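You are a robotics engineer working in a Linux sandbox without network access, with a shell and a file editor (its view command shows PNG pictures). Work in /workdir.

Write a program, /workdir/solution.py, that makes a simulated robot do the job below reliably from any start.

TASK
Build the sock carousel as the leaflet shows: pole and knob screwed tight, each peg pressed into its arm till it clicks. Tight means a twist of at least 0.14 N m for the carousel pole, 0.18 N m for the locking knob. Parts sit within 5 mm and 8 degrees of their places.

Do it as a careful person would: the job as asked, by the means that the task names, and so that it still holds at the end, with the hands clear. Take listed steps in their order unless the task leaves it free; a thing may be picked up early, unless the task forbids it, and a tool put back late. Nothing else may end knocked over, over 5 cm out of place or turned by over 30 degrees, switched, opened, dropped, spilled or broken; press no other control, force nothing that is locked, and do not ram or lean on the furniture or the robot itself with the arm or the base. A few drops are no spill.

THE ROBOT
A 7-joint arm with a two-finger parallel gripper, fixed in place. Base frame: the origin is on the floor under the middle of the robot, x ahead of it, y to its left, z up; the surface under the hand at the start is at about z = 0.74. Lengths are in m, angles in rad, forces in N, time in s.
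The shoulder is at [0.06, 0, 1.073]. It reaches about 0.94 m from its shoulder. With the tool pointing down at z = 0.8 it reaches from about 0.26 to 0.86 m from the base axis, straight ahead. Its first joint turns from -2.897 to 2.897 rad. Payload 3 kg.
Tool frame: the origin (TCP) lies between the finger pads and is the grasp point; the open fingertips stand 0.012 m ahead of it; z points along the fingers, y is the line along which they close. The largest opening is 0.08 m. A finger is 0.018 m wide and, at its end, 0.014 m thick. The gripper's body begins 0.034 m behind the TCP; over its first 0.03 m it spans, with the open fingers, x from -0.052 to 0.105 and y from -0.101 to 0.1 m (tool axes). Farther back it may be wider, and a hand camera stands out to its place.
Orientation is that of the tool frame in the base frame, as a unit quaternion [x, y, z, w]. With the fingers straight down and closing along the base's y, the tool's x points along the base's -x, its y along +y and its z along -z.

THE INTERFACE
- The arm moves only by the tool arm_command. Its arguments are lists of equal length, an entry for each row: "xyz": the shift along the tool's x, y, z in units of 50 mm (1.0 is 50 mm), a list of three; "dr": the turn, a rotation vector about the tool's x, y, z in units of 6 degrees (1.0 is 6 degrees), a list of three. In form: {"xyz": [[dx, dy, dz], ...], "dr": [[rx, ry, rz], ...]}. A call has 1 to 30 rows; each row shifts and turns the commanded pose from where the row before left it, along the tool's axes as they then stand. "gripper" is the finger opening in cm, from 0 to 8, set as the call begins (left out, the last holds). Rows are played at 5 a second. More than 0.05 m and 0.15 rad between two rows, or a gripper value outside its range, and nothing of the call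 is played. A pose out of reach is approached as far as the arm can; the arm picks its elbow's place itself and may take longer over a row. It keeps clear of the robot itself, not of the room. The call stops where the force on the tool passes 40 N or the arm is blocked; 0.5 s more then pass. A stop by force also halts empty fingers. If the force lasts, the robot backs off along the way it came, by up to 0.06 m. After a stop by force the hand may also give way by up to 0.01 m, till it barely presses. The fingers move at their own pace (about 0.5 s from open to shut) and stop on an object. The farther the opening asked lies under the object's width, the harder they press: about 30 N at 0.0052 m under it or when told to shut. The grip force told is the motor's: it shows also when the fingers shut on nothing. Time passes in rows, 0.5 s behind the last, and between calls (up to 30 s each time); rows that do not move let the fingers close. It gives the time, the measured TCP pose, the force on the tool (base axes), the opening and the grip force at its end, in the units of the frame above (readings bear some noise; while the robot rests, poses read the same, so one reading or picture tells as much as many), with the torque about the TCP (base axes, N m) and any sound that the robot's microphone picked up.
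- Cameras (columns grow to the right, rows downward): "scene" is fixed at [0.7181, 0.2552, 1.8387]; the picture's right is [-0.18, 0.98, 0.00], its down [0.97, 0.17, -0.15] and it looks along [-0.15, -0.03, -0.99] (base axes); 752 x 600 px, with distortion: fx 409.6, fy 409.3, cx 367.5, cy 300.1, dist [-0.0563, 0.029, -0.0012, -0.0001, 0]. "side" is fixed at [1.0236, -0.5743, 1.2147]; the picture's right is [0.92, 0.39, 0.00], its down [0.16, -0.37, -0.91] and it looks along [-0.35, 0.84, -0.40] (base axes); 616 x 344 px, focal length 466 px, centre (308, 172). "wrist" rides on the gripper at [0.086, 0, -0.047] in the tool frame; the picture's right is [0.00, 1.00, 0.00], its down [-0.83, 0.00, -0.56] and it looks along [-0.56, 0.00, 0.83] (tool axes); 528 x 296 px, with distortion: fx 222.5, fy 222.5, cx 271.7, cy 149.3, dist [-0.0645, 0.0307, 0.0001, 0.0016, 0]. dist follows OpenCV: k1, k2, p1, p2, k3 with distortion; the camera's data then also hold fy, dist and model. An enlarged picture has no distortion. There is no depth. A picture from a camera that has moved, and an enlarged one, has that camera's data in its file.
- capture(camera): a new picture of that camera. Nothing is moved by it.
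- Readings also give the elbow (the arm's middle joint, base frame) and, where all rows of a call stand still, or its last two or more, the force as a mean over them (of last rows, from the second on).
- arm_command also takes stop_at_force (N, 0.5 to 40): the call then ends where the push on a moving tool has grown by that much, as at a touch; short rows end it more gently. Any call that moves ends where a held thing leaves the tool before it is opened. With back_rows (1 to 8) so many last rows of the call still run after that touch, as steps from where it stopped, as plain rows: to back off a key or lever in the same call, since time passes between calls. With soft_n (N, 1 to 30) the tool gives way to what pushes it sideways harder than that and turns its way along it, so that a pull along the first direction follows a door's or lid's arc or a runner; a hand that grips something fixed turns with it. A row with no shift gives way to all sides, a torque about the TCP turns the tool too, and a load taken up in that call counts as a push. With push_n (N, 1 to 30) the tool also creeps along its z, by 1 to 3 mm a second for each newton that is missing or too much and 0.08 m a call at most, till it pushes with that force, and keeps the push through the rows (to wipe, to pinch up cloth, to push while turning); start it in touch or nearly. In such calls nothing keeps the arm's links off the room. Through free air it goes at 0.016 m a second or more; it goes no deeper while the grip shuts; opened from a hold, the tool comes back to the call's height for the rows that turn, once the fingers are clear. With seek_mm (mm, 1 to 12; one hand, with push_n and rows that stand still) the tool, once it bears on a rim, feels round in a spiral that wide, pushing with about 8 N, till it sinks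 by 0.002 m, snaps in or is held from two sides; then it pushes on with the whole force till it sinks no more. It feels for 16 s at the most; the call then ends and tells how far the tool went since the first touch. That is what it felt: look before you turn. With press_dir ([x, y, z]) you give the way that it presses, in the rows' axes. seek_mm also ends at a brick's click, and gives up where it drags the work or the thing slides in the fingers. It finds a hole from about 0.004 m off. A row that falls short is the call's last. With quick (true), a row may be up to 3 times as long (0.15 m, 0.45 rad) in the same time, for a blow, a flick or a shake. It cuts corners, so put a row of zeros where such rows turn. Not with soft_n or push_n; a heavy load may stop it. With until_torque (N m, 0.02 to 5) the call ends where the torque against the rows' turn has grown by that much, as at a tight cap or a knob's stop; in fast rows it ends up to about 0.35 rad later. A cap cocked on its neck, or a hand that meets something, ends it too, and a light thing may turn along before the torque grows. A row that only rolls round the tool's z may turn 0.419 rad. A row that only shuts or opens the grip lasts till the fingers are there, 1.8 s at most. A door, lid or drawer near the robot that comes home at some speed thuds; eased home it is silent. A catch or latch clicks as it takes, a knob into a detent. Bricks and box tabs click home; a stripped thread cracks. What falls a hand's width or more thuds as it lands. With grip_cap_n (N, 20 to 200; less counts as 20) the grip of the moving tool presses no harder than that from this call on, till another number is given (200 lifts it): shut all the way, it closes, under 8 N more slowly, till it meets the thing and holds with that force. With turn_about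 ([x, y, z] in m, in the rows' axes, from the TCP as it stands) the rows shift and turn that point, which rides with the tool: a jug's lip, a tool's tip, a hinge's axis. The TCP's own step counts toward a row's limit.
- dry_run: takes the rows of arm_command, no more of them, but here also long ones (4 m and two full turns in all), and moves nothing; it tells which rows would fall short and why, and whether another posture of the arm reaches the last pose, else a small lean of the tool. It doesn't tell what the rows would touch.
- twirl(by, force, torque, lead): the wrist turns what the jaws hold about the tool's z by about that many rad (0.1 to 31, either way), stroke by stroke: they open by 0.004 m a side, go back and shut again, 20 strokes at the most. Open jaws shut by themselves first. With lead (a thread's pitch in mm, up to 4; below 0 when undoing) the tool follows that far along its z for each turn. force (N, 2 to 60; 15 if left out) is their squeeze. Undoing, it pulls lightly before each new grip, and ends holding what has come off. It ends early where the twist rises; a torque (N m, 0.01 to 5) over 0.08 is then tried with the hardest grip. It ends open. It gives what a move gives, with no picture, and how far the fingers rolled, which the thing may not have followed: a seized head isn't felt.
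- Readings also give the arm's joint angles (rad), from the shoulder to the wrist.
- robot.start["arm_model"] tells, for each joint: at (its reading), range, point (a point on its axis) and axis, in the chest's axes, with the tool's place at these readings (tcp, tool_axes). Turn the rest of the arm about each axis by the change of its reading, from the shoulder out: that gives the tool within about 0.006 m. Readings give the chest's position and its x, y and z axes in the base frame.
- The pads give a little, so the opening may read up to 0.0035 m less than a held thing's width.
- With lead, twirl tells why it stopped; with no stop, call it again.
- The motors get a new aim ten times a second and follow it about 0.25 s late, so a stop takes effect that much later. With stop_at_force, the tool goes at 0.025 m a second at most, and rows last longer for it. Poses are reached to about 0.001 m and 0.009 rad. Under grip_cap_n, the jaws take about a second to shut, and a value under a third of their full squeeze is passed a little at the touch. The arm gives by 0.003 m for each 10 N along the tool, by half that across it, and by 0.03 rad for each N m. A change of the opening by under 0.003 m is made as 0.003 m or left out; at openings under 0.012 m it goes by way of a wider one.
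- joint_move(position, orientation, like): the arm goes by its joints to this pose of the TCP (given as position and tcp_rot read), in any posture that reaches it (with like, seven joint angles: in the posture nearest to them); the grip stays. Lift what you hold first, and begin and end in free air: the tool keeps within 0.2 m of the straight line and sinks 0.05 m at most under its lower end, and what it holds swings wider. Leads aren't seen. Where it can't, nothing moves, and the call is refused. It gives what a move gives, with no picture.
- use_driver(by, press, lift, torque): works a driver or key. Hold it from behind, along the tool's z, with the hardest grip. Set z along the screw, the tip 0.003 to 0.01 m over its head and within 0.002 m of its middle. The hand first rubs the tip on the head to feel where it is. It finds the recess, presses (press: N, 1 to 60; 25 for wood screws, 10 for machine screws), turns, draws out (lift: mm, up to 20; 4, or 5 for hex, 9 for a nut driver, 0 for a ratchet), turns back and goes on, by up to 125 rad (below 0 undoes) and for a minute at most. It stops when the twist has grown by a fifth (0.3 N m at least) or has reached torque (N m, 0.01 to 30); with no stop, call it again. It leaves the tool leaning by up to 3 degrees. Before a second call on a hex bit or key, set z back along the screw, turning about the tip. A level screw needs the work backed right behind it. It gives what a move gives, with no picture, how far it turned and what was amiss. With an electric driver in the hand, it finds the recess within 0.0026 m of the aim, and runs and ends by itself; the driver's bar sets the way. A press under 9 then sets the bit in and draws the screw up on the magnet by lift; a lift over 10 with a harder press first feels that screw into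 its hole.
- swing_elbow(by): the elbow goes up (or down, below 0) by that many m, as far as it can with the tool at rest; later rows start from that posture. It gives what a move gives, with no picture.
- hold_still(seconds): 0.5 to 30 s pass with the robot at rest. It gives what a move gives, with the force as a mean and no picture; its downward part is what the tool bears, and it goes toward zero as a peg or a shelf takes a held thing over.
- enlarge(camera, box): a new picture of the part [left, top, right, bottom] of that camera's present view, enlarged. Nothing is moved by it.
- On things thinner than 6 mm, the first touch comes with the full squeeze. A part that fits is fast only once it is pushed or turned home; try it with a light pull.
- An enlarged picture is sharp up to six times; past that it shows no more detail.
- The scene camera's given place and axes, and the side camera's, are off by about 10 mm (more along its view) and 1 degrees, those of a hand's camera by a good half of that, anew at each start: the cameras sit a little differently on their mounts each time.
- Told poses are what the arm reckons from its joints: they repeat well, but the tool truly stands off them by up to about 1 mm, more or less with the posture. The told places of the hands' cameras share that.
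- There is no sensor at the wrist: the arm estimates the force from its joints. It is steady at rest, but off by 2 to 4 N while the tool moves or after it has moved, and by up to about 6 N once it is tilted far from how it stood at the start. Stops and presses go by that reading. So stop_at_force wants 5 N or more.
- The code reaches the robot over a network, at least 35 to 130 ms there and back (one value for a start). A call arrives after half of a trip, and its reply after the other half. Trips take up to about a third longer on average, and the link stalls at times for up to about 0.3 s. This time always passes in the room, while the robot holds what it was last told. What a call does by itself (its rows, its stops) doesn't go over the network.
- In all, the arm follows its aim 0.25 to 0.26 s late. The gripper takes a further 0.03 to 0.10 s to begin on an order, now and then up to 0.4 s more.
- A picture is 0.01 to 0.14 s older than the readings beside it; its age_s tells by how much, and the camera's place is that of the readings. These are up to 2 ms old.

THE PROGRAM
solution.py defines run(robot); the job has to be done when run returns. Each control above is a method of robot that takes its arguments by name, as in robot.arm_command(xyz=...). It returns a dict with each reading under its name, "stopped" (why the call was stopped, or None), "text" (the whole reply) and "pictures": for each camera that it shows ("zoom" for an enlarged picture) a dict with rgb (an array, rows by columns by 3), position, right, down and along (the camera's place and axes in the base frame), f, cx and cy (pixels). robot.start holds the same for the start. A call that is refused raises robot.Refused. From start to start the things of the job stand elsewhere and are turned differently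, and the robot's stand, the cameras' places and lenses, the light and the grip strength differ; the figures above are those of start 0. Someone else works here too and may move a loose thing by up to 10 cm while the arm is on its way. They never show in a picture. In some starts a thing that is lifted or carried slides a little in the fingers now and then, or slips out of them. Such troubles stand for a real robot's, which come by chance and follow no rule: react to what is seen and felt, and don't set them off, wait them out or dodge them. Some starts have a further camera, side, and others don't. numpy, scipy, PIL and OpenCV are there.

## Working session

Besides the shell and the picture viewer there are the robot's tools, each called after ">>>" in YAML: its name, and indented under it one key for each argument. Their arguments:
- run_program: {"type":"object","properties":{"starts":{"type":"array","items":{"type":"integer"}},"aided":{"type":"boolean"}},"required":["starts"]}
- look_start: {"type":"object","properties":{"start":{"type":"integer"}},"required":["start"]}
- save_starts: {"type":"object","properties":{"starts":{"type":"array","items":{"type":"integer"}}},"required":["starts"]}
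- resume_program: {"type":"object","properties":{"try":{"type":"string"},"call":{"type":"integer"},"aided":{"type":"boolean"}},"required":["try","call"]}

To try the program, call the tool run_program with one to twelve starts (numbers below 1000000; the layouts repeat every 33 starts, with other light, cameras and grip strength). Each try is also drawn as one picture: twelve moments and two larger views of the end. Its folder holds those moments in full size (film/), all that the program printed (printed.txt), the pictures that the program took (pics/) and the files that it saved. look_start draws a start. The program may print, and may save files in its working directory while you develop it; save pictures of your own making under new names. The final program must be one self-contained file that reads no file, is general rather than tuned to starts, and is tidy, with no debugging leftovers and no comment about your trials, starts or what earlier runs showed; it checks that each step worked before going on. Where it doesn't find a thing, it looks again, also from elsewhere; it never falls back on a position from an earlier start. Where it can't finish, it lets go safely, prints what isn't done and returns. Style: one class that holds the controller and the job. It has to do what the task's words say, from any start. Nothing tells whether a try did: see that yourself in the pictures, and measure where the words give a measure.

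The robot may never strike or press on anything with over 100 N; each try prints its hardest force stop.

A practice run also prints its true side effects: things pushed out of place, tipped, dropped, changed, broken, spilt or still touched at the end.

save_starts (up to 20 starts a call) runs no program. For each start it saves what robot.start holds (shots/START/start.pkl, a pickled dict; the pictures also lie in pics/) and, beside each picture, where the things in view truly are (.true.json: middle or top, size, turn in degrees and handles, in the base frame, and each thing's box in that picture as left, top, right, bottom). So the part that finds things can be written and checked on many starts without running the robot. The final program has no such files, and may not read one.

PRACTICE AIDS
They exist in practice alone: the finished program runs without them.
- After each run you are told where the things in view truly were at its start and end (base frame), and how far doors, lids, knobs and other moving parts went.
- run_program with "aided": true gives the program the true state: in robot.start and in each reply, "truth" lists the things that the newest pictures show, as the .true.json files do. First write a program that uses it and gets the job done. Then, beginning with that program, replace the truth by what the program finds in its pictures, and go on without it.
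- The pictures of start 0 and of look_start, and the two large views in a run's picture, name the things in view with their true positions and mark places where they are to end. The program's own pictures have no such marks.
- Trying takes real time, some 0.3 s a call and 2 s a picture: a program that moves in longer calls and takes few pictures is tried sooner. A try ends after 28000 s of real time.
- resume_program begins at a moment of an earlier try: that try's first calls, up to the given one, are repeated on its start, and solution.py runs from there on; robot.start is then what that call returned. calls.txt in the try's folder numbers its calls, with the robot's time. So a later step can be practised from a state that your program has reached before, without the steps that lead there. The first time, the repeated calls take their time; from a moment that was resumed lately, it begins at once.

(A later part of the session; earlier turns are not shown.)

```bash
cd /workdir && wc -l src/* && cat src/70_job.py
```

```text
    20 src/00_head.py
    77 src/10_geom.py
    67 src/20_kin.py
   123 src/30_shapes.py
   199 src/40_vision.py
   165 src/45_spot.py
   118 src/47_hand.py
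   246 src/50_robot.py
   286 src/55_see.py
   279 src/60_plan.py
   455 src/70_job.py
     4 src/90_run.py
  2039 total

    # ------------------------------------------------------------ handling parts

    def approach(self, kind):
        """Goes to where the way to a part begins, and plans anew after a close look until the plan holds."""
        view = None
        for looks in range(6):
            self.search(kind)
            if self.rack_is_under_arms() and self.failures < 4:
                self.return_tray()
            plan = self.plan(kind) or self.draw_tray(kind) and self.plan(kind) or self.plan_shove(kind)
            if not plan:
                for thing in self.wanted(kind):
                    self.forget(thing)
                raise RuntimeError(f'the hand does not get at the {kind}')
            thing, start = plan.thing, plan.path[-1]
            near = np.linalg.norm(start[:3, 3] - self.aim[:3, 3]) < 0.025 and np.linalg.norm(turn_between(start, self.aim)) < 25 * DEG
            self.grip(plan.opening)
            if not (near and thing.view is view):
                self.travel(start)
            if near and thing.view is view or looks == 5:
                self.settle(start, MM)
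                return plan
            view = self.look(self.middle(thing), 0.1 if kind in ('pole', 'arm') else 0.055)
            self.observe(view, [kind])

    def feel_along(self, path):
        """Goes gently along a path from its last pose to its first, and back out if it is held up."""
        for k in reversed(range(len(path) - 1)):
            self.follow([path[k]], step=0.01, stop_at_force=9)
            if np.linalg.norm(self.tool[:3, 3] - path[k][:3, 3]) > 3 * MM:
                self.follow(path[k + 1:], step=0.02)
                raise RuntimeError('the fingers met something')

    def pick(self, kind):
        """Takes a part, and returns the socket that the grasp was chosen for."""
        plan = self.approach(kind)
        thing = plan.thing
        if not plan.socket:
            self.feel_along(plan.path)
            self.follow(plan.path[1:], step=0.005)
            self.forget(thing)
            raise RuntimeError(f'the {kind} had to be pushed free')
        thing.misses.append(plan.path[0])
        self.feel_along(plan.path)
        self.grip(0)
        under, over = (3.5 * MM, 1.2 * MM) if plan.width > 11.5 * MM and not plan.rough else (4 * MM, 4 * MM)
        if not (5 * MM if plan.rough else plan.width - under) < self.reply['opening'] < plan.width + over:
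            self.grip(plan.opening)
            self.follow(plan.path[1:])
            raise RuntimeError(f'the fingers did not close on the {kind}')
        thing.in_hand = inverse(self.tool) @ plan.path[0] @ plan.in_hand
        thing.in_hand[1, 3] = plan.in_hand[1, 3]
        thing.gripped, thing.setbacks, thing.rough = thing.in_hand, 0, plan.rough
        thing.width, thing.opening, self.held = plan.width, self.reply['opening'], thing
        self.move(*plan.path[1:], step=0.01, stop_at_force=15)
        return plan.socket

    def draw_tray(self, kind):
        """At a long reach the hand has to slant, and the rack is in its way: slides the peg tray nearer. Returns whether it did."""
        tray = self.known('peg tray')[0]
        far = any(np.linalg.norm(self.middle(thing)[:2]) > 0.78 for thing in self.wanted(kind))
        if self.tray_home is not None or not self.open_sockets(kind) or not far:
            return False
        beside = self.obstacles([thing for thing in self.others(tray) if not self.lies_in(tray, thing)])
        way, length = -np.sign(tray.pose[:2, 0] @ tray.pose[:2, 3]) * tray.pose[:3, 0], 0
        cloud = apply(tray.pose, SHAPES[tray.kind].cloud[::5])
        while length < 0.085 and beside.query(cloud + (length + 0.01) * way)[0].min() > 0.012:
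            length += 0.01
        home = tray.pose
        for part in (1, 0.7, 0.4):
            path = length * part > 0.015 and self.slide_path(tray, shifted(home, length * part * way))
            if path:
                self.tray_home = home
                self.slide(tray, path)
                return True
        return False

    def rack_is_under_arms(self):
        """Whether all the pegs that are left stand under the carousel's arms because their tray was drawn near."""
        return self.tray_home is not None and self.open_sockets('peg') and all(
            not lying(peg) and self.from_foot(self.middle(peg)) < 0.2 for peg in self.wanted('peg'))

    def return_tray(self):
        """Slides the peg tray back to where it stood."""
        tray = self.known('peg tray')[0]
        path = self.slide_path(tray, self.tray_home)
        if path:
            self.slide(tray, path)
        if np.linalg.norm((tray.pose - self.tray_home)[:2, 3]) > 0.015 or np.linalg.norm(turn_between(tray.pose, self.tray_home)) > 8 * DEG:
            raise RuntimeError('the peg tray is not back in its place')
        self.tray_home = None

    def lies_in(self, tray, thing):
        return not thing.attached and np.all(np.abs(apply(inverse(tray.pose), self.middle(thing))[:2]) < SHAPES[tray.kind].corners.max(0)[:2])

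    def slide_path(self, tray, goal):
        """The easiest path that takes the tray by its rack to the goal pose, last pose first; or None."""
        holds = [pose(np.array([x, RACK_LINE, 53]) * MM, facing_down(azimuth, pitch * DEG))
                 for x in range(-100, 101, 25) for azimuth in (0, np.pi) for pitch in (0, 20, -20, 40)]
        paths = [[backed(goal @ hold), goal @ hold, tray.pose @ hold, backed(tray.pose @ hold)] for hold in holds]
        k = self.easiest(paths, 0.045, self.obstacles(self.others(tray)), [3 * abs(hold[0, 3]) for hold in holds])[1]
        return None if k is None else paths[k]

    def slide(self, tray, path):
        """Slides the tray with what lies in it along the path, and looks where it all has come to."""
        self.grip(0.045)
        self.travel(path[3])
        self.feel_along(path[2:])
        self.grip(0)
        before = self.tool
        if abs(self.reply['opening'] - 0.0225) < 4 * MM:
            self.follow([path[1]], step=0.005, swing=0.03, stop_at_force=20)
            motion = pose(self.tool[:3, 3] * (1, 1, 0), about_z(bearing(self.tool[:3, 1]) - bearing(before[:3, 1]))) @ pose(-before[:3, 3] * (1, 1, 0))
            for thing in [thing for thing in self.things if self.lies_in(tray, thing)]:
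                thing.pose = motion @ thing.pose
        self.grip(0.045)
        self.follow([backed(self.aim)], step=0.02)
        self.look_over(tray)

    def fit_held(self, view):
        """Measures how the held part sits in the fingers: as it was gripped, or else having slid."""
        thing, frame = self.held, self.tool @ pose(rotation=turn(90 * DEG * X))
        views = [view] + ([self.look(self.tool[:3, 3], 1)] if thing.kind in ('pole', 'arm') else [])
        thing.pose = self.tool @ thing.gripped
        result = self.fit([thing], views, (1.5, 1.2, 0.5), (1, 1.5), 3, 3, frame)
        if result.match < 0.8:
            slid = self.fit([thing], views, (6, 6, 0.7), (1, 1.5), 12, 12, frame)
            result = slid if slid.match > result.match + 0.08 else result
        if result.match < 0.62:
            thing.setbacks += 1
            raise RuntimeError(f'the {thing.kind} is not seen in the fingers')
        thing.pose = result.motion @ thing.pose
        thing.in_hand = inverse(self.tool) @ thing.pose

    def well_held(self):
        """Whether the held part is fit to go on as it is held. If not, it is laid down and taken anew."""
        return not self.held.rough and self.held.setbacks < 3 and abs(self.reply['opening'] - self.held.opening) < 2 * MM

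    def fit_base(self, base, view, needed=True):
        """Measures where the part of the carousel is that takes the next part."""
        least = (0.7 if self.held.kind == 'arm' else 0.55) - 0.025 * min(self.failures, 5)
        for slack in (1.5, 5) if needed else (1,):
            if base.kind == 'arm':
                result, moved = self.fit([base], [view], slack, 1.5, 1, 3 * slack, base.pose @ pose(RING_RADIUS * X)), [base]
            else:
                spin = 2 * slack if base.kind == 'hub' else 0.01
                result, moved = self.fit([base], [view], (slack, slack, 0.3), 0.01, spin, 2 * slack, base.pose), self.carousel()
            if result.match > least and result.count > 20:
                for thing in moved:
                    thing.pose = result.motion @ thing.pose
                return
        if needed:
            self.locate_carousel()
            raise RuntimeError(f'the {base.kind} is not seen in its place')

    def seated_tool(self, placing):
        """The tool's pose that puts the held part, as it now sits in the fingers, into its socket."""
        thing, seat = self.held, self.seat(placing.socket)
        if placing.socket.spins > 1:
            axes = placing.tool[:3, :3] @ thing.in_hand[:3, :3]
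            seat = pose(seat[:3, 3], least_turn(axes[:, 2], Z) @ axes)
        return seat @ inverse(thing.in_hand)

    def lower(self, goal, beyond):
        """Goes down to goal, and that far beyond, till the touch. Returns how high over goal it ends."""
        self.follow([shifted(goal, -beyond * Z)], step=0.005, stop_at_force=7)
        return self.tool[2, 3] - goal[2, 3]

    def line_up(self, placing):
        """Brings the held part over its socket and lines it up by sight. Returns the tool's pose that seats it."""
        thing, base, join = self.held, placing.socket.base, JOINS[self.held.kind]
        in_sight = self.in_sight(base, shifted(placing.tool, (join.depth + 15 * MM) * Z))
        if not in_sight:
            mouth = apply(placing.seat, join.nose + join.depth * Z)
            self.view_from(mouth, 0.17, like=placing.tool)
            self.fit_base(base, self.look(mouth, 0.07))
        path = [shifted(self.seated_tool(placing), (join.depth + gap) * Z) for gap in (15 * MM, HOVER)]
        self.travel(path[1])
        self.feel_along(path)
        for gap, tolerance in ((8 * MM, 3 * MM), (3 * MM, 0.35 * MM)):
            view = self.look(apply(thing.pose, join.nose), 0.06)
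            self.fit_held(view)
            self.fit_base(base, view, in_sight)
            goal = self.seated_tool(placing)
            self.settle(shifted(goal, (join.depth + gap) * Z), tolerance)
        return goal

    def insert(self, placing):
        """Lets the held part go in its socket, feeling for the hole if need be; lifts it clear if that fails."""
        thing, beyond = self.held, 0 if self.held.kind == 'peg' else 3 * MM
        thing.setbacks, self.clicks = thing.setbacks + 1, 0
        try:
            goal = self.line_up(placing)
            if self.lower(goal, beyond) > 3.5 * MM:
                down = (self.aim[:3, :3].T @ -Z).tolist()
                self.command([(0, 0, 0)] * 2, [(0, 0, 0)] * 2, push_n=6, seek_mm=min(2 + thing.setbacks, 4), press_dir=down)
                goal[:2, 3] = self.tool[:2, 3]
                if self.lower(goal, beyond) > 3.5 * MM:
                    raise RuntimeError(f'the {thing.kind} does not go in')
        except RuntimeError:
            rise = placing.tool[2, 3] + placing.socket.depth + HOVER - self.aim[2, 3]
            self.follow([shifted(self.aim, max(0, rise) * Z)], step=0.005)
            if self.held:
                raise
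            self.grip(0.08)  # it has slipped out, and may have dropped into its socket
        else:
            self.release()

    def release(self):
        thing, self.held = self.held, None
        self.grip(thing.width + RELEASE)
        self.follow([backed(self.tool)], step=0.02)
        return thing

    def put_down(self, placing=None):
        """Lays the held part down, on any free place unless one is given."""
        placing = placing or self.first_placing(self.resting_places(self.held, {}))
        if not placing:
            raise RuntimeError(f'there is nowhere to put the {self.held.kind}')
        self.travel(shifted(placing.tool, (placing.socket.depth + HOVER) * Z))
        self.lower(placing.tool, 0)
        thing = self.release()
        thing.misses = []
        if placing.socket.righting:
            self.forget(thing)

    def attach(self, kind):
        """Brings one part of that kind into its socket, by way of a new grasp if need be."""
        for _ in range(4):
            sockets = [] if self.held else [self.pick(kind)]
            placing = self.first_placing([socket for socket in sockets + self.open_sockets(kind) if not socket.base or self.well_held()])
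            if placing and placing.socket.base:
                thing = self.held
                self.insert(placing)
                self.check_seated(thing, placing.socket)
                self.sockets = [socket for socket in self.sockets if socket is not placing.socket]
                return self.add_to_carousel(thing)
            self.put_down(placing)
        raise RuntimeError(f'the {kind} could not be brought to the carousel')

    def first_placing(self, sockets):
        thing, obstacles = self.held, self.obstacles()
        return next(filter(None, (self.placing(thing.in_hand, thing.width, socket, obstacles) for socket in sockets)), None)

    def check_seated(self, thing, socket):
        """Looks whether the part that was let go has stayed in its socket."""
        seat = self.seat(socket)
        if thing.kind == 'arm':
            seat = seat @ pose(25 * MM * X, turn(3.5 * DEG * Y)) @ pose(-25 * MM * X)
        elif thing.kind == 'hub':
            seat = pose(seat[:3, 3], about_z(bearing(thing.pose[:3, 0])))
        elif thing.kind == 'peg':
            seat = pose(seat[:3, 3] - 13.5 * MM * Z, thing.pose[:3, :3])
        else:
            seat = pose(seat[:3, 3])
        thing.pose = seat
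        view = self.look(self.middle(thing), 0.07)
        result = self.fit([thing], [view], (1, 1, 6 if thing.kind == 'peg' else 1), 2 if thing.kind in ('arm', 'peg') else 0.3, 2, 6)
        if result.match < 0.45:
            self.forget(thing)
            raise RuntimeError(f'the {thing.kind} has not stayed in its place')
        thing.pose = result.motion @ thing.pose

    def add_to_carousel(self, base):
        """Counts the thing as part of the carousel and opens the sockets that it has."""
        self.things = self.others(base) + [base]
        base.attached, base.fast, base.turns = True, base.kind in ('foot', 'hub', 'arm'), THREAD_TURNS.get(base.kind)
        for kind, join in JOINS.items():
            for k in range(5 if kind == 'arm' else 1) if join.base == base.kind else ():
                yaw = bearing(base.pose[:3, 3]) + HUB_YAW - bearing(base.pose[:3, 0]) if kind == 'hub' else k * 72 * DEG
                self.sockets.append(Record(kind=kind, base=base, seat=pose(join.seat, about_z(yaw)), depth=join.depth, spins=join.spins, cost=0))

    def locate_carousel(self):
        """Finds the carousel anew, for it may have been shifted or turned."""
        foot, parts = self.known('foot')[0], self.carousel()
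        centre, poses = foot.pose[:3, 3], [thing.pose for thing in parts]
        self.view_from(centre + 0.08 * Z, 0.38, unit(0.45 * heading(bearing(centre)) - Z))
        view = self.look(centre + 0.08 * Z, 0.21)
        camera, depth = self.camera(view), depth_map(view, self.bodies(view, self.others(*parts)))
        spotted = max(spot(view, camera, evidence(view, 'foot', camera), depth, STANCES['foot'][0], self.ground),
                      key=lambda guess: guess[0], default=(0, foot.pose))[1][:3, 3]
        places = [centre] + [np.append(spotted[:2], TABLE)] * int(np.linalg.norm((spotted - centre)[:2]) > 0.01)
        best = 0.4, np.eye(4)
        for place, spin in itertools.product(places, np.arange(-36, 36, 12) * DEG if self.known('hub', True) else [0]):
            guess = pose(place, about_z(spin)) @ pose(-centre)
            for thing, T in zip(parts, poses):
                thing.pose = guess @ T
            result = self.fit([thing for thing in parts if thing.kind in ('foot', 'hub', 'arm')], [view], (6, 6, 0.1), 0.01, 4, 15, pose(place))
            if result.match - 0.1 * abs(spin) > best[0]:
                best = result.match - 0.1 * abs(spin), result.motion @ guess
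        for thing, T in zip(parts, poses):
            thing.pose = best[1] @ T

    # ------------------------------------------------------------ fastening

    def reach_over(self, thing, height, opening, pitches=(0,), stroke=0.0):
        """Goes to just short of a point on the thing's axis, with room to turn by stroke there. Returns the tool's axes."""
        point = thing.pose[:3, 3] + height * Z
        tools = [[pose(point, facing_down(azimuth - part * stroke, pitch * DEG)) for part in (0, 0.5, 1)]
                 for azimuth in np.arange(0, 360, 15) * DEG for pitch in pitches]
        nearness = [0.03 * np.linalg.norm(turn_between(self.aim, path[0])) ** 2 for path in tools]
        paths = [[backed(path[0]), *path, backed(path[-1])] for path in tools]
        k = self.easiest(paths, opening, self.obstacles(self.others(thing)), nearness)[1]
        if k is None:
            raise RuntimeError(f'the {thing.kind} is out of reach')
        self.grip(opening)
        self.travel(paths[k][0])
        return tools[k][0][:3, :3]

    def measure(self, thing, height):
        """Refits a part of the carousel that is being screwed down. Returns how high it stands over the table."""
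        view = self.look(thing.pose[:3, 3] + height * Z, 0.06)
        for slack in (2, 7):
            result = self.fit([thing], [view], (slack, slack, 2.5), 0.01, 0.01, 2 * slack)
            if result.match > 0.55:
                for part in self.carousel():
                    part.pose = shifted(part.pose, result.values[:3] * (1, 1, part is thing))
                return thing.pose[2, 3] - TABLE
        self.locate_carousel()
        raise RuntimeError(f'the {thing.kind} is not seen on the carousel')

    def twirl(self, thing, height, opening, **options):
        """Spins a part down its thread from above. Returns whether the twist rose."""
        axes = self.reach_over(thing, height, opening, stroke=2.6)
        self.measure(thing, height)
        goal = pose(thing.pose[:3, 3] + height * Z, axes)
        self.settle(shifted(goal, 0.025 * Z), 2 * MM)
        if self.lower(goal, 0) > 3 * MM:
            raise RuntimeError(f'the fingers do not get round the {thing.kind}')
        self.settle(goal, 0.6 * MM)
        reply = self.note(self.robot.twirl(lead=THREAD_PITCH, **options))
        self.aim = self.tool
        thing.pose = shifted(thing.pose, (self.tool[2, 3] - goal[2, 3]) * Z)
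        self.grip(opening)
        self.move(shifted(self.aim, RETREAT * Z))
        thing.turns -= abs(reply['fingers rolled']) / (2 * np.pi)
        return 'rose to the torque' in reply['text'] or 'too hard' in reply['text']

    def screw_pole(self, pole):
        """Spins the pole down by its spindle to just short of the thread's end, and tightens it by its wider collar."""
        for spare in (0, 0, 0.3, 0.6, 1.5):
            while pole.turns > 0.1:
                if self.twirl(pole, 0.152, 0.026, by=2 * np.pi * (pole.turns - 0.05), force=15):
                    break
            if self.tighten_pole(pole):
                pole.pose[2, 3] = TABLE + 30 * MM
                return
            pole.turns = spare
        raise RuntimeError('the pole does not turn tight')

    def tighten_pole(self, pole, stroke=51 * DEG, step=3 * DEG):
        """One stroke about the pole with a slanted grip on its collar. Returns whether the twist rose well above the bare hand's."""
        axes = self.reach_over(pole, 0.119, 0.05, (50, 55), stroke + 4 * step)
        self.measure(pole, 0.119)
        centre = pole.pose[:3, 3] + 0.119 * Z
        self.move(backed(pose(centre, axes), 2 * MM), step=0.01, stop_at_force=9)
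        twists, tight = [], False
        for count in range(1, int(stroke / step) + 5):
            self.move(backed(pose(centre, about_z(-count * step) @ axes), 2 * MM))
            twists.append(self.reply['wrist_torque'][2])
            if count == 4:
                self.grip(0)
            tight = count >= 8 and np.mean(twists[-4:]) > np.mean(twists[:4]) + 0.22
            if tight:
                break
        self.grip(0.05)
        self.follow([backed(self.aim)])
        return tight

    def screw_knob(self, knob):
        """Spins the knob down until it turns no further at well over the twist that is asked for."""
        for _ in range(8):
            tight = self.twirl(knob, 0.019, 0.052, by=2 * np.pi * min(max(knob.turns + 0.08, 0.08 - knob.turns), 4.9), force=12, torque=0.3)
            if tight and knob.turns < 0.5:
                for arm in self.known('arm', True):
                    arm.pose = pose(arm.pose[:3, 3] * (1, 1, 0) + (TABLE + 156.8 * MM) * Z, about_z(bearing(arm.pose[:3, 0])) @ turn(1.5 * DEG * Y))
                self.locate_carousel()
                return
        raise RuntimeError('the knob does not turn tight')

    def press_peg(self, peg):
        """Presses the peg down with the shut fingertips till it clicks, but not so far that the carousel tips."""
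        axes = self.reach_over(peg, 0.072, 0, (0, 15, -15, 30, -30))
        goal = pose(apply(peg.pose, 0.06 * Z) - 0.012 * axes[:, 2], axes)
        self.settle(shifted(goal, 0.01 * Z), MM)
        touch = self.lower(goal, 0.02) + goal[2, 3]
        for depth in [5 * MM] + 16 * [2 * MM]:
            self.command([-depth * axes[2]])
            self.aim = shifted(self.aim, -depth * Z)
            if self.clicks or self.reply['wrist_force'][2] > min(28 + 3 * self.failures, 35) or self.tool[2, 3] < touch - 9 * MM:
                break
        self.move(shifted(goal, 0.03 * Z), step=0.008)
        self.locate_carousel()
        if not self.clicks:
            raise RuntimeError('the peg does not click')

    # ------------------------------------------------------------ the whole job

    def persist(self, step, tries):
        """Runs a step, and again where it goes wrong."""
        for self.failures in range(tries):
            try:
                return step()
            except (RuntimeError, self.robot.Refused) as error:
                reason = error
        raise RuntimeError(reason)

    def missing(self):
        """The kinds of the parts that are still to be fitted and made fast, in the leaflet's order."""
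        return [kind for kind, count in PART_COUNTS.items() for _ in range(count - sum(part.fast for part in self.known(kind, True)))]

    def advance(self):
        """Does the next step: makes fast the part that was last put on, or else puts on the next.

        Before the first arm goes on, pegs that the arms would shut in are laid within easy reach.
        """
        kind = self.missing()[0]
        for part in self.known(kind, True):
            if not part.fast:
                {'pole': self.screw_pole, 'knob': self.screw_knob, 'peg': self.press_peg}[kind](part)
                part.fast = True
                return
        if self.held and self.held.kind != kind:
            self.put_down()
        elif kind == 'arm' and not self.held and not self.open_sockets('peg') and self.wanted('peg') and self.early_tries:
            self.early_tries -= 1
            self.pick('peg')
        else:
            self.attach(kind)

    def build(self):
        try:
            while self.missing():
                self.persist(self.advance if self.carousel() else self.survey, 12)
            print('The carousel is built.')
        except RuntimeError as error:
            print(f'The carousel is not finished, for {error}. Still to be fitted: {", ".join(self.missing())}.')
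        self.withdraw()

    def withdraw(self):
        """Puts down what is still held, puts the peg tray back if it was moved, and takes the hand clear."""
        try:
            if self.held:
                self.persist(self.put_down, 2)
        except RuntimeError:
            self.held = None
            self.lower(self.aim, self.aim[2, 3] - TABLE - 0.02)
            self.grip(0.08)
        try:
            if self.tray_home is not None:
                self.persist(self.return_tray, 4)
        except RuntimeError as error:
            print(f'The place is not tidied, for {error}.')
        self.follow([shifted(self.aim, 0.1 * Z)])
```

```bash
cd /workdir && cat src/55_see.py src/00_head.py src/90_run.py; cat ed.py mk.sh
```

```text
    # ------------------------------------------------------------ seeing

    def look(self, target, half_width):
        """An enlarged picture from the wrist camera that shows about half_width to each side of target."""
        seen, size = apply(inverse(self.tool @ self.mount @ self.camera_error), target), self.wide.size
        half = np.clip(self.wide.f * half_width / max(seen[2], 0.01) * size / size[1], size / 12, size / 2)
        centre = np.clip(pixels(self.wide, seen), half, size - half)
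        reply = self.robot.enlarge(camera='wrist', box=[int(edge) for edge in (*(centre - half), *(centre + half))])
        view = make_view(reply['pictures']['zoom'])
        view.fingers = self.fingers()
        return view

    def fingers(self):
        opening = self.reply['opening'] / MM
        return make_shape('black', finger_solids(opening, 1) + finger_solids(opening, -1), spacing=50)

    def camera(self, view):
        return view.told @ self.camera_error

    def bodies(self, view, things):
        """The fingers and the things as shapes posed in the camera's axes."""
        into = inverse(self.camera(view))
        return [(view.fingers, inverse(self.mount @ self.camera_error))] + [(SHAPES[t.kind], into @ t.pose) for t in things]

    def view_from(self, target, distance, direction=-Z, like=None):
        """Takes the camera to where it sees target, past what is held, from about that distance and direction."""
        sight, tools, costs = self.mount[:3, :3] @ unit((0.4 if self.held else 0, -0.08, 1)), [], []
        like, weight = (self.aim, 0.08) if like is None else (like, 1.5)
        for azimuth, pitch, part in itertools.product(np.arange(0, 360, 20) * DEG, np.arange(-10, 65, 10) * DEG, (1, 0.85, 1.2)):
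            axes = facing_down(azimuth, pitch)
            tools.append(pose(target - axes @ (part * distance * sight + self.mount[:3, 3]), axes))
            costs.append(3 * angle_between(axes @ sight, direction) ** 2 + 0.3 * (part != 1)
                         + weight * np.linalg.norm(turn_between(like, tools[-1])) ** 2)
        joints, strains = best_postures(tools, 48)
        costs, obstacles = 2 * strains + costs + self.whim(len(costs)), self.obstacles()
        costs[self.above_ground(np.array(tools), np.vstack([self.load(), hand_corners(0.08)])) < 0.04] = np.inf
        for k in np.argsort(costs)[:np.isfinite(costs).sum()]:
            if self.leeway(tools[k], obstacles, joints[k]) > 0.02:
                return self.travel(tools[k])
        raise RuntimeError('there is no place to look from')

    def in_sight(self, base, tool):
        """Whether the camera would see the base well from that tool pose, past the fingers and their load. Of an arm, only the ring counts."""
        view = Record(**{**vars(self.wide), 'told': tool @ self.mount, 'fingers': self.fingers()})
        bodies = self.bodies(view, [Record(kind=self.held.kind, pose=tool @ self.held.in_hand), *self.others(base, self.held), base])
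        points = expected_edges(*bodies[-1], view, bodies[:-1])[0]
        if base.kind != 'arm':
            return len(points) > 25
        steep = unit(view.told[:3, 3] - apply(base.pose, RING_RADIUS * X))[2] > 0.45
        return steep and (points[:, 0] > RING_RADIUS - 12 * MM).sum() > 20

    def fit(self, things, views, shift, tilt, spin, reach, frame=None):
        """The motion that lays things on their edges: about shift mm, and tilt and spin degrees in frame's axes.

        A peg's roll about its own axis shows in its outline but matters to nothing else, so it is left out.
        """
        frame = pose(self.middle(things[0])) if frame is None else frame
        pairs = list(itertools.product(things, views))
        chains = [(inverse(self.camera(view)), inverse(frame) @ thing.pose) for thing, view in pairs]
        shapes = OUTLINES if overturned(things[0]) or things[0] is self.held and self.held.kind == 'arm' else SHAPES
        sightings = [(shapes[thing.kind], view, self.bodies(view, self.others(thing))) for thing, view in pairs]
        sigma = [*np.broadcast_to(shift, 3) * MM, *np.broadcast_to(tilt, 2) * DEG, spin * DEG]

        def rolled(roll, play):
            def place(x):
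                moved, own = nudged(frame, x), pose(rotation=about_z(roll * DEG + x[6]))
                return [into @ moved @ rest @ own for into, rest in chains]
            return align(sightings, place, sigma + [play * DEG], reach * MM)

        rolls = [(roll, 20) for roll in (5, 50, 90, 130)] if things[0].kind == 'peg' else [(0, 0.01)]
        result = max(itertools.starmap(rolled, rolls), key=lambda option: option.match)
        result.motion = nudged(frame, result.values) @ inverse(frame)
        return result

    def fit_resting(self, thing, views, slack):
        """Refits a thing that stands or lies somewhere and is known to about slack mm."""
        if thing.kind in FIXTURES:
            result = self.fit([thing], views, (slack, slack, 0.1), 0.01, 0.01 if thing.kind == 'foot' else 0.4 * slack, 2 * slack)
        elif lying(thing):
            result = self.fit([thing], views, (slack, slack, 3), 3 if thing.kind == 'pole' else 7, 2 * slack, 1.5 * slack)
        else:
            result = self.fit_standing(thing, views, slack)
        thing.pose = result.motion @ thing.pose
        if lying(thing) and thing.kind != 'arm':
            axis = thing.pose[:3, 2]
            thing.pose = pose(thing.pose[:3, 3], about_z(bearing(axis)) @ turn(angle_between(axis, Z) * Y))
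        return result

    def fit_standing(self, thing, views, slack):
        """Fits a part as standing flat on the ground, unless it fits much better as propped on something."""
        before, spin = thing.pose, {'hub': 25, 'arm': slack, 'peg': 30}.get(thing.kind, 0.01)
        level = before[2, 3] if thing.kind == 'peg' else min(self.ground(self.middle(thing)[None])[0], TABLE + 0.02)
        thing.pose = flat = pose((*before[:2, 3], level), about_z(bearing(before[:3, 0])))
        result = self.fit([thing], views, (slack, slack, 0.5), 1, spin, 1.5 * slack)
        if result.match < 0.85 and result.count > 25 and thing.kind in ('hub', 'arm', 'knob'):
            thing.pose = before
            propped = self.fit([thing], views, (slack, slack, 6), 8, spin, 2 * slack)
            if propped.match > max(0.65, result.match + 0.13):
                return propped
            thing.pose = flat
        return result

    def support(self, view, thing, sign, depth):
        """Which share of a thing is in sight, and how much of that has its colour."""
        stance = STANCES[thing.kind][0]
        points = apply(inverse(self.camera(view)) @ thing.pose @ inverse(stance.rest), stance.inner)
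        found, seen = probe(view, sign, depth, points)
        return seen.mean(), 1.0 if thing.kind == 'pole' else found[seen, 0].sum() / max(seen.sum(), 1)

    def observe(self, view, kinds=SEARCH_ORDER):
        """Refits the loose things of these kinds that the view shows, forgets those that are gone and adds new ones."""
        for tray in self.known('peg tray') if self.carousel() else ():
            self.track(tray, view)
        signs = {kind: evidence(view, kind, self.camera(view)) for kind in kinds}
        sought = [thing for thing in self.things if thing.kind in kinds and not thing.attached and thing is not self.held]
        depth = depth_map(view, self.bodies(view, self.others(*sought)))
        doubtful = []
        for thing in sought:
            trust = self.confirm(view, thing, signs[thing.kind], depth)
            if trust > 0.75:
                depth = self.covered(view, depth, thing)
            else:
                self.things = self.others(thing)
                doubtful.append((trust, thing))
        for kind in kinds:
            while len(self.known(kind)) < PART_COUNTS.get(kind, 1):
                thing = self.discover(view, kind, signs[kind], depth)
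                if not thing:
                    break
                thing.misses = next((old.misses for _, old in doubtful if old.kind == kind), [])
                self.things.append(thing)
                depth = self.covered(view, depth, thing)
        for trust, thing in doubtful:
            rivals = self.known(thing.kind)
            if len(rivals) < PART_COUNTS.get(thing.kind, 1) and all(np.linalg.norm(self.middle(t) - self.middle(thing)) > 0.012 for t in rivals):
                if trust > 0.5:
                    self.things.append(thing)
                else:
                    self.forget(thing)

    def track(self, tray, view, slack=1.5):
        """Keeps up with a tray that may have been shifted. Returns whether the view shows enough of it."""
        before = tray.pose
        for slack, least_count in ((slack, 50), (8, 150)):
            result = self.fit_resting(tray, [view], slack)
            if result.match > 0.55 and result.count > least_count:
                return True
            tray.pose = before
        return False

    def confirm(self, view, thing, sign, depth):
        """Refits a thing to a new view, and a lying one to its last view too where they agree. Returns the trust in it, 0 to 1."""
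        if self.support(view, thing, sign, depth)[0] < 0.4:
            return 1.0
        before = thing.pose
        alone = self.fit_resting(thing, [view], 4)
        if alone.count < 15:
            thing.pose = before
            return 1.0
        single = thing.pose
        if lying(thing) and self.fit_resting(thing, [thing.view, view], 2).matches[1] < alone.match - 0.1:
            thing.pose = single
        thing.view = view
        return min(alone.match, 0.3 + 2 * self.support(view, thing, sign, depth)[1])

    def covered(self, view, depth, thing):
        """The depth map with the thing's own pixels set so that they count for nothing else."""
        own = depth_map(view, self.bodies(view, [thing])[1:])
        return np.where(own < np.minimum(depth + 0.02, 9), 0, depth)

    def discover(self, view, kind, sign, depth):
        """The thing of that kind that best explains what is left unexplained in the view, if any does."""
        camera, best = self.camera(view), None
        stances = STANCES[kind] if kind in self.fallen else STANCES[kind][:1]
        guesses = [guess for stance in stances for guess in spot(view, camera, sign, depth, stance, self.ground)]
        if kind == 'pole':
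            guesses += spot_standing_pole(view, camera, depth, self.ground)
        for tray, x in itertools.product(self.known('peg tray'), RACK_HOLES) if kind == 'peg' else ():
            peg = Record(kind=kind, pose=tray.pose @ pose(np.array([x, RACK_LINE, 7]) * MM))
            share, coloured = self.support(view, peg, sign, depth)
            guesses.append((coloured * (share > 0.15), peg.pose))
        guesses = sorted((guess for guess in guesses if self.plausible(Record(kind=kind, pose=guess[1]))), key=lambda guess: -guess[0])
        if guesses and kind == 'peg tray':
            guesses.insert(1, (guesses[0][0], guesses[0][1] @ pose(rotation=about_z(np.pi))))
        least_score, least_match, least_merit, least_share = PROOF[kind]
        for score, T in guesses[:5 * len(stances)]:
            if score < max(least_score, guesses[0][0] - 0.25):
                break
            thing = Record(kind=kind, pose=T, attached=False, view=view, misses=[])
            result = self.fit_resting(thing, [view], 8 if kind in FIXTURES else 3)
            share, coloured = self.support(view, thing, sign, depth)
            thing.merit = score + result.match
            sound = result.match > least_match and thing.merit > least_merit and share > least_share and coloured > 0.45
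            if sound and result.count > 8 and (best is None or thing.merit > best.merit):
                best = thing
        return best

    def plausible(self, thing):
        """Whether a thing is near the others, and a part within reach. Much looks like an arm, but an arm does not roll far."""
        middle = self.middle(thing)
        apart = min((np.linalg.norm((middle - other.pose[:3, 3])[:2]) for other in self.things if other.kind in FIXTURES[:3]), default=0)
        if thing.kind == 'arm':
            by_leaflet = [apply(inverse(leaflet.pose), middle) for leaflet in self.known('leaflet')]
            return apart < 0.3 and not any(abs(x) < 0.22 and abs(y) < 0.1 for x, y, _ in by_leaflet)
        return apart < 0.8 and (thing.kind in FIXTURES or np.linalg.norm(middle[:2]) < 1.05)

    def survey(self):
        """Finds the trays, the foot and the leaflet, calibrates the camera and looks over the parts."""
        self.things, angle = [], bearing(self.tool[:3, 3])
        self.move(shifted(self.aim, max(0, TABLE + 0.44 - self.aim[2, 3]) * Z))
        for offset, distance in ((0, 0.72), (0, 0.75), (25, 0.56), (-15, 0.85), (-25, 0.56), (15, 0.85), (55, 0.68), (-55, 0.68)):
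            for thing in self.things + self.known('leaflet') + self.known('foot'):
                angle = bearing(thing.pose[:3, 3])
            way = heading(np.clip(angle + offset * DEG, -85 * DEG, 85 * DEG))
            self.view_from(distance * way + TABLE * Z, 0.6, unit((distance - 0.4) * way - 0.53 * Z))
            self.observe(self.look(distance * way + TABLE * Z, 1), [kind for kind in FIXTURES if not self.known(kind)])
            if len(self.things) == len(FIXTURES):
                break
        if not all(self.known(kind) for kind in ('foot', 'peg tray', 'arm tray')):
            raise RuntimeError('the foot and the trays were not all found')
        foot = self.known('foot')[0]
        self.calibrate(foot)
        for thing in self.others(foot):
            self.fit_resting(thing, [thing.view], 6)
        for tray in self.known('arm tray') + self.known('peg tray'):
            self.look_over(tray)
        self.add_to_carousel(foot)

    def look_over(self, tray):
        """Measures a tray from above, and finds the parts in and round it."""
        self.view_from(tray.pose[:3, 3], 0.38)
        view = self.look(tray.pose[:3, 3], 0.22)
        if not self.track(tray, view, 4) and self.failures < 3:
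            raise RuntimeError(f'the {tray.kind} is not seen in its place')
        for leaflet in self.known('leaflet'):
            self.fit_resting(leaflet, [leaflet.view, view], 3)
        self.observe(view)

    def calibrate(self, foot):
        """Finds how the wrist camera truly sits, from views of the foot with the hand turned and raised differently."""
        centre, views, seen = foot.pose[:3, 3], [], []
        for azimuth, height, aside in ((130, 0.19, 0.05), (130, 0.08, 0), (230, 0.08, 0), (230, 0.19, -0.05), (330, 0.19, 0), (330, 0.08, 0)):
            axes = facing_down(bearing(centre) + azimuth * DEG)
            self.travel(pose(centre + height * Z + aside * axes[:, 1], axes))
            views.append(self.look(centre + 0.025 * Z, 0.48 * height))
            for slack in (15, 5):
                foot.pose = self.fit([foot], views[-1:], slack, 0.01, 0.01, 2 * slack).motion @ foot.pose
            seen.append(apply(inverse(self.camera(views[-1])), foot.pose[:3, 3]))

        def place(x):
            """x holds the camera's error, the foot's offset, and the arm's own error in each view."""
            return [inverse(nudged(view.told, x)) @ pose(centre + (x[6], x[7], 0) + off) for view, off in zip(views, x[8:].reshape(-1, 3))]

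        sigma = np.array([0.006] * 3 + [0.008] * 3 + [0.02] * 2 + [0.0005] * 18)
        values = least_squares(lambda x: np.append((np.array(place(x))[:, :3, 3] - seen) / MM, x / sigma), 0 * sigma, x_scale=sigma).x
        for reach in (3 * MM, 2 * MM):
            result = align([(SHAPES['foot'], view, self.bodies(view, [])) for view in views], place, sigma, reach, values)
            values = result.values
        if result.matches.min() < 0.6:
            raise RuntimeError('the views of the foot do not agree')
        self.camera_error = nudged(np.eye(4), values)
        foot.pose = pose(centre + (values[6], values[7], 0))

    def search(self, kind):
        """Looks from one place after another until a loose part of that kind is known."""
        pegs, arms, foot = (self.known(name)[0].pose for name in ('peg tray', 'arm tray', 'foot'))
        places = [(pegs[:3, 3], unit(pegs[:3, :3] @ way)) for way in ((0, 1, -1.2), (0.6, -0.6, -1), (-0.6, -0.6, -1))]
        places += [(T[:3, 3], -Z) for T in (arms, foot, pegs)]
        places += [(foot[:3, 3] + 0.3 * heading(angle), -Z) for angle in np.arange(6) * np.pi / 3]
        for _ in range(len(places) + 1):
            if self.known(kind, False):
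                return
            if self.last_seen is None:
                target, direction = places[self.searches % len(places)]
                self.searches += 1
            else:
                target, direction = np.append(self.last_seen[:2], TABLE), -Z
            self.grip(0.08)
            try:
                self.view_from(target, 0.36, direction)
                self.observe(self.look(target, 0.24))
            finally:
                self.last_seen = None
        if not self.known(kind, False):
            raise RuntimeError(f'no {kind} is to be seen')
"""Builds the sock carousel: pole, hub, five arms, knob, five pegs.

Parts are found by their colours and measured by fitting their shapes to the edges in the pictures.
Grasps are chosen by a search that checks reach and clearance; every step is checked before the next.
"""
import itertools
from types import SimpleNamespace as Record

import cv2
import numpy as np
from scipy.optimize import least_squares
from scipy.spatial import ConvexHull, cKDTree
from scipy.spatial.transform import Rotation

MM = 0.001
DEG = np.pi / 180
X, Y, Z = np.eye(3)
TABLE = 0.74
TRAY_FLOOR = TABLE + 4 * MM



def run(robot):
    CarouselBuilder(robot).build()
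import glob
def rep(old,new):
    hits=[f for f in sorted(glob.glob('/workdir/src/*.py'))+['/workdir/x/dev.py'] if old in open(f).read()]
    assert len(hits)==1 and open(hits[0]).read().count(old)==1,(hits,old[:80])
    s=open(hits[0]).read();open(hits[0],'w').write(s.replace(old,new))
def fun(name,new):
    """replace a whole function or method"""
    import re
    for f in sorted(glob.glob('/workdir/src/*.py')):
        s=open(f).read();m=re.search(r'^( *)def %s\('%name,s,re.M)
        if not m: continue
        lines=s[m.start():].split('\n');n=1;ind=len(m.group(1))
        while n<len(lines) and (not lines[n].strip() or len(lines[n])-len(lines[n].lstrip())>ind): n+=1
        while not lines[n-1].strip(): n-=1
        open(f,'w').write(s[:m.start()]+'\n'.join(([new.strip('\n')] if new else [])+lines[n+(0 if new else 1):]));return
    raise KeyError(name)
#!/bin/bash
cd /workdir; cat src/[0-8]*.py x/dev.py "$@" > solution.py
```

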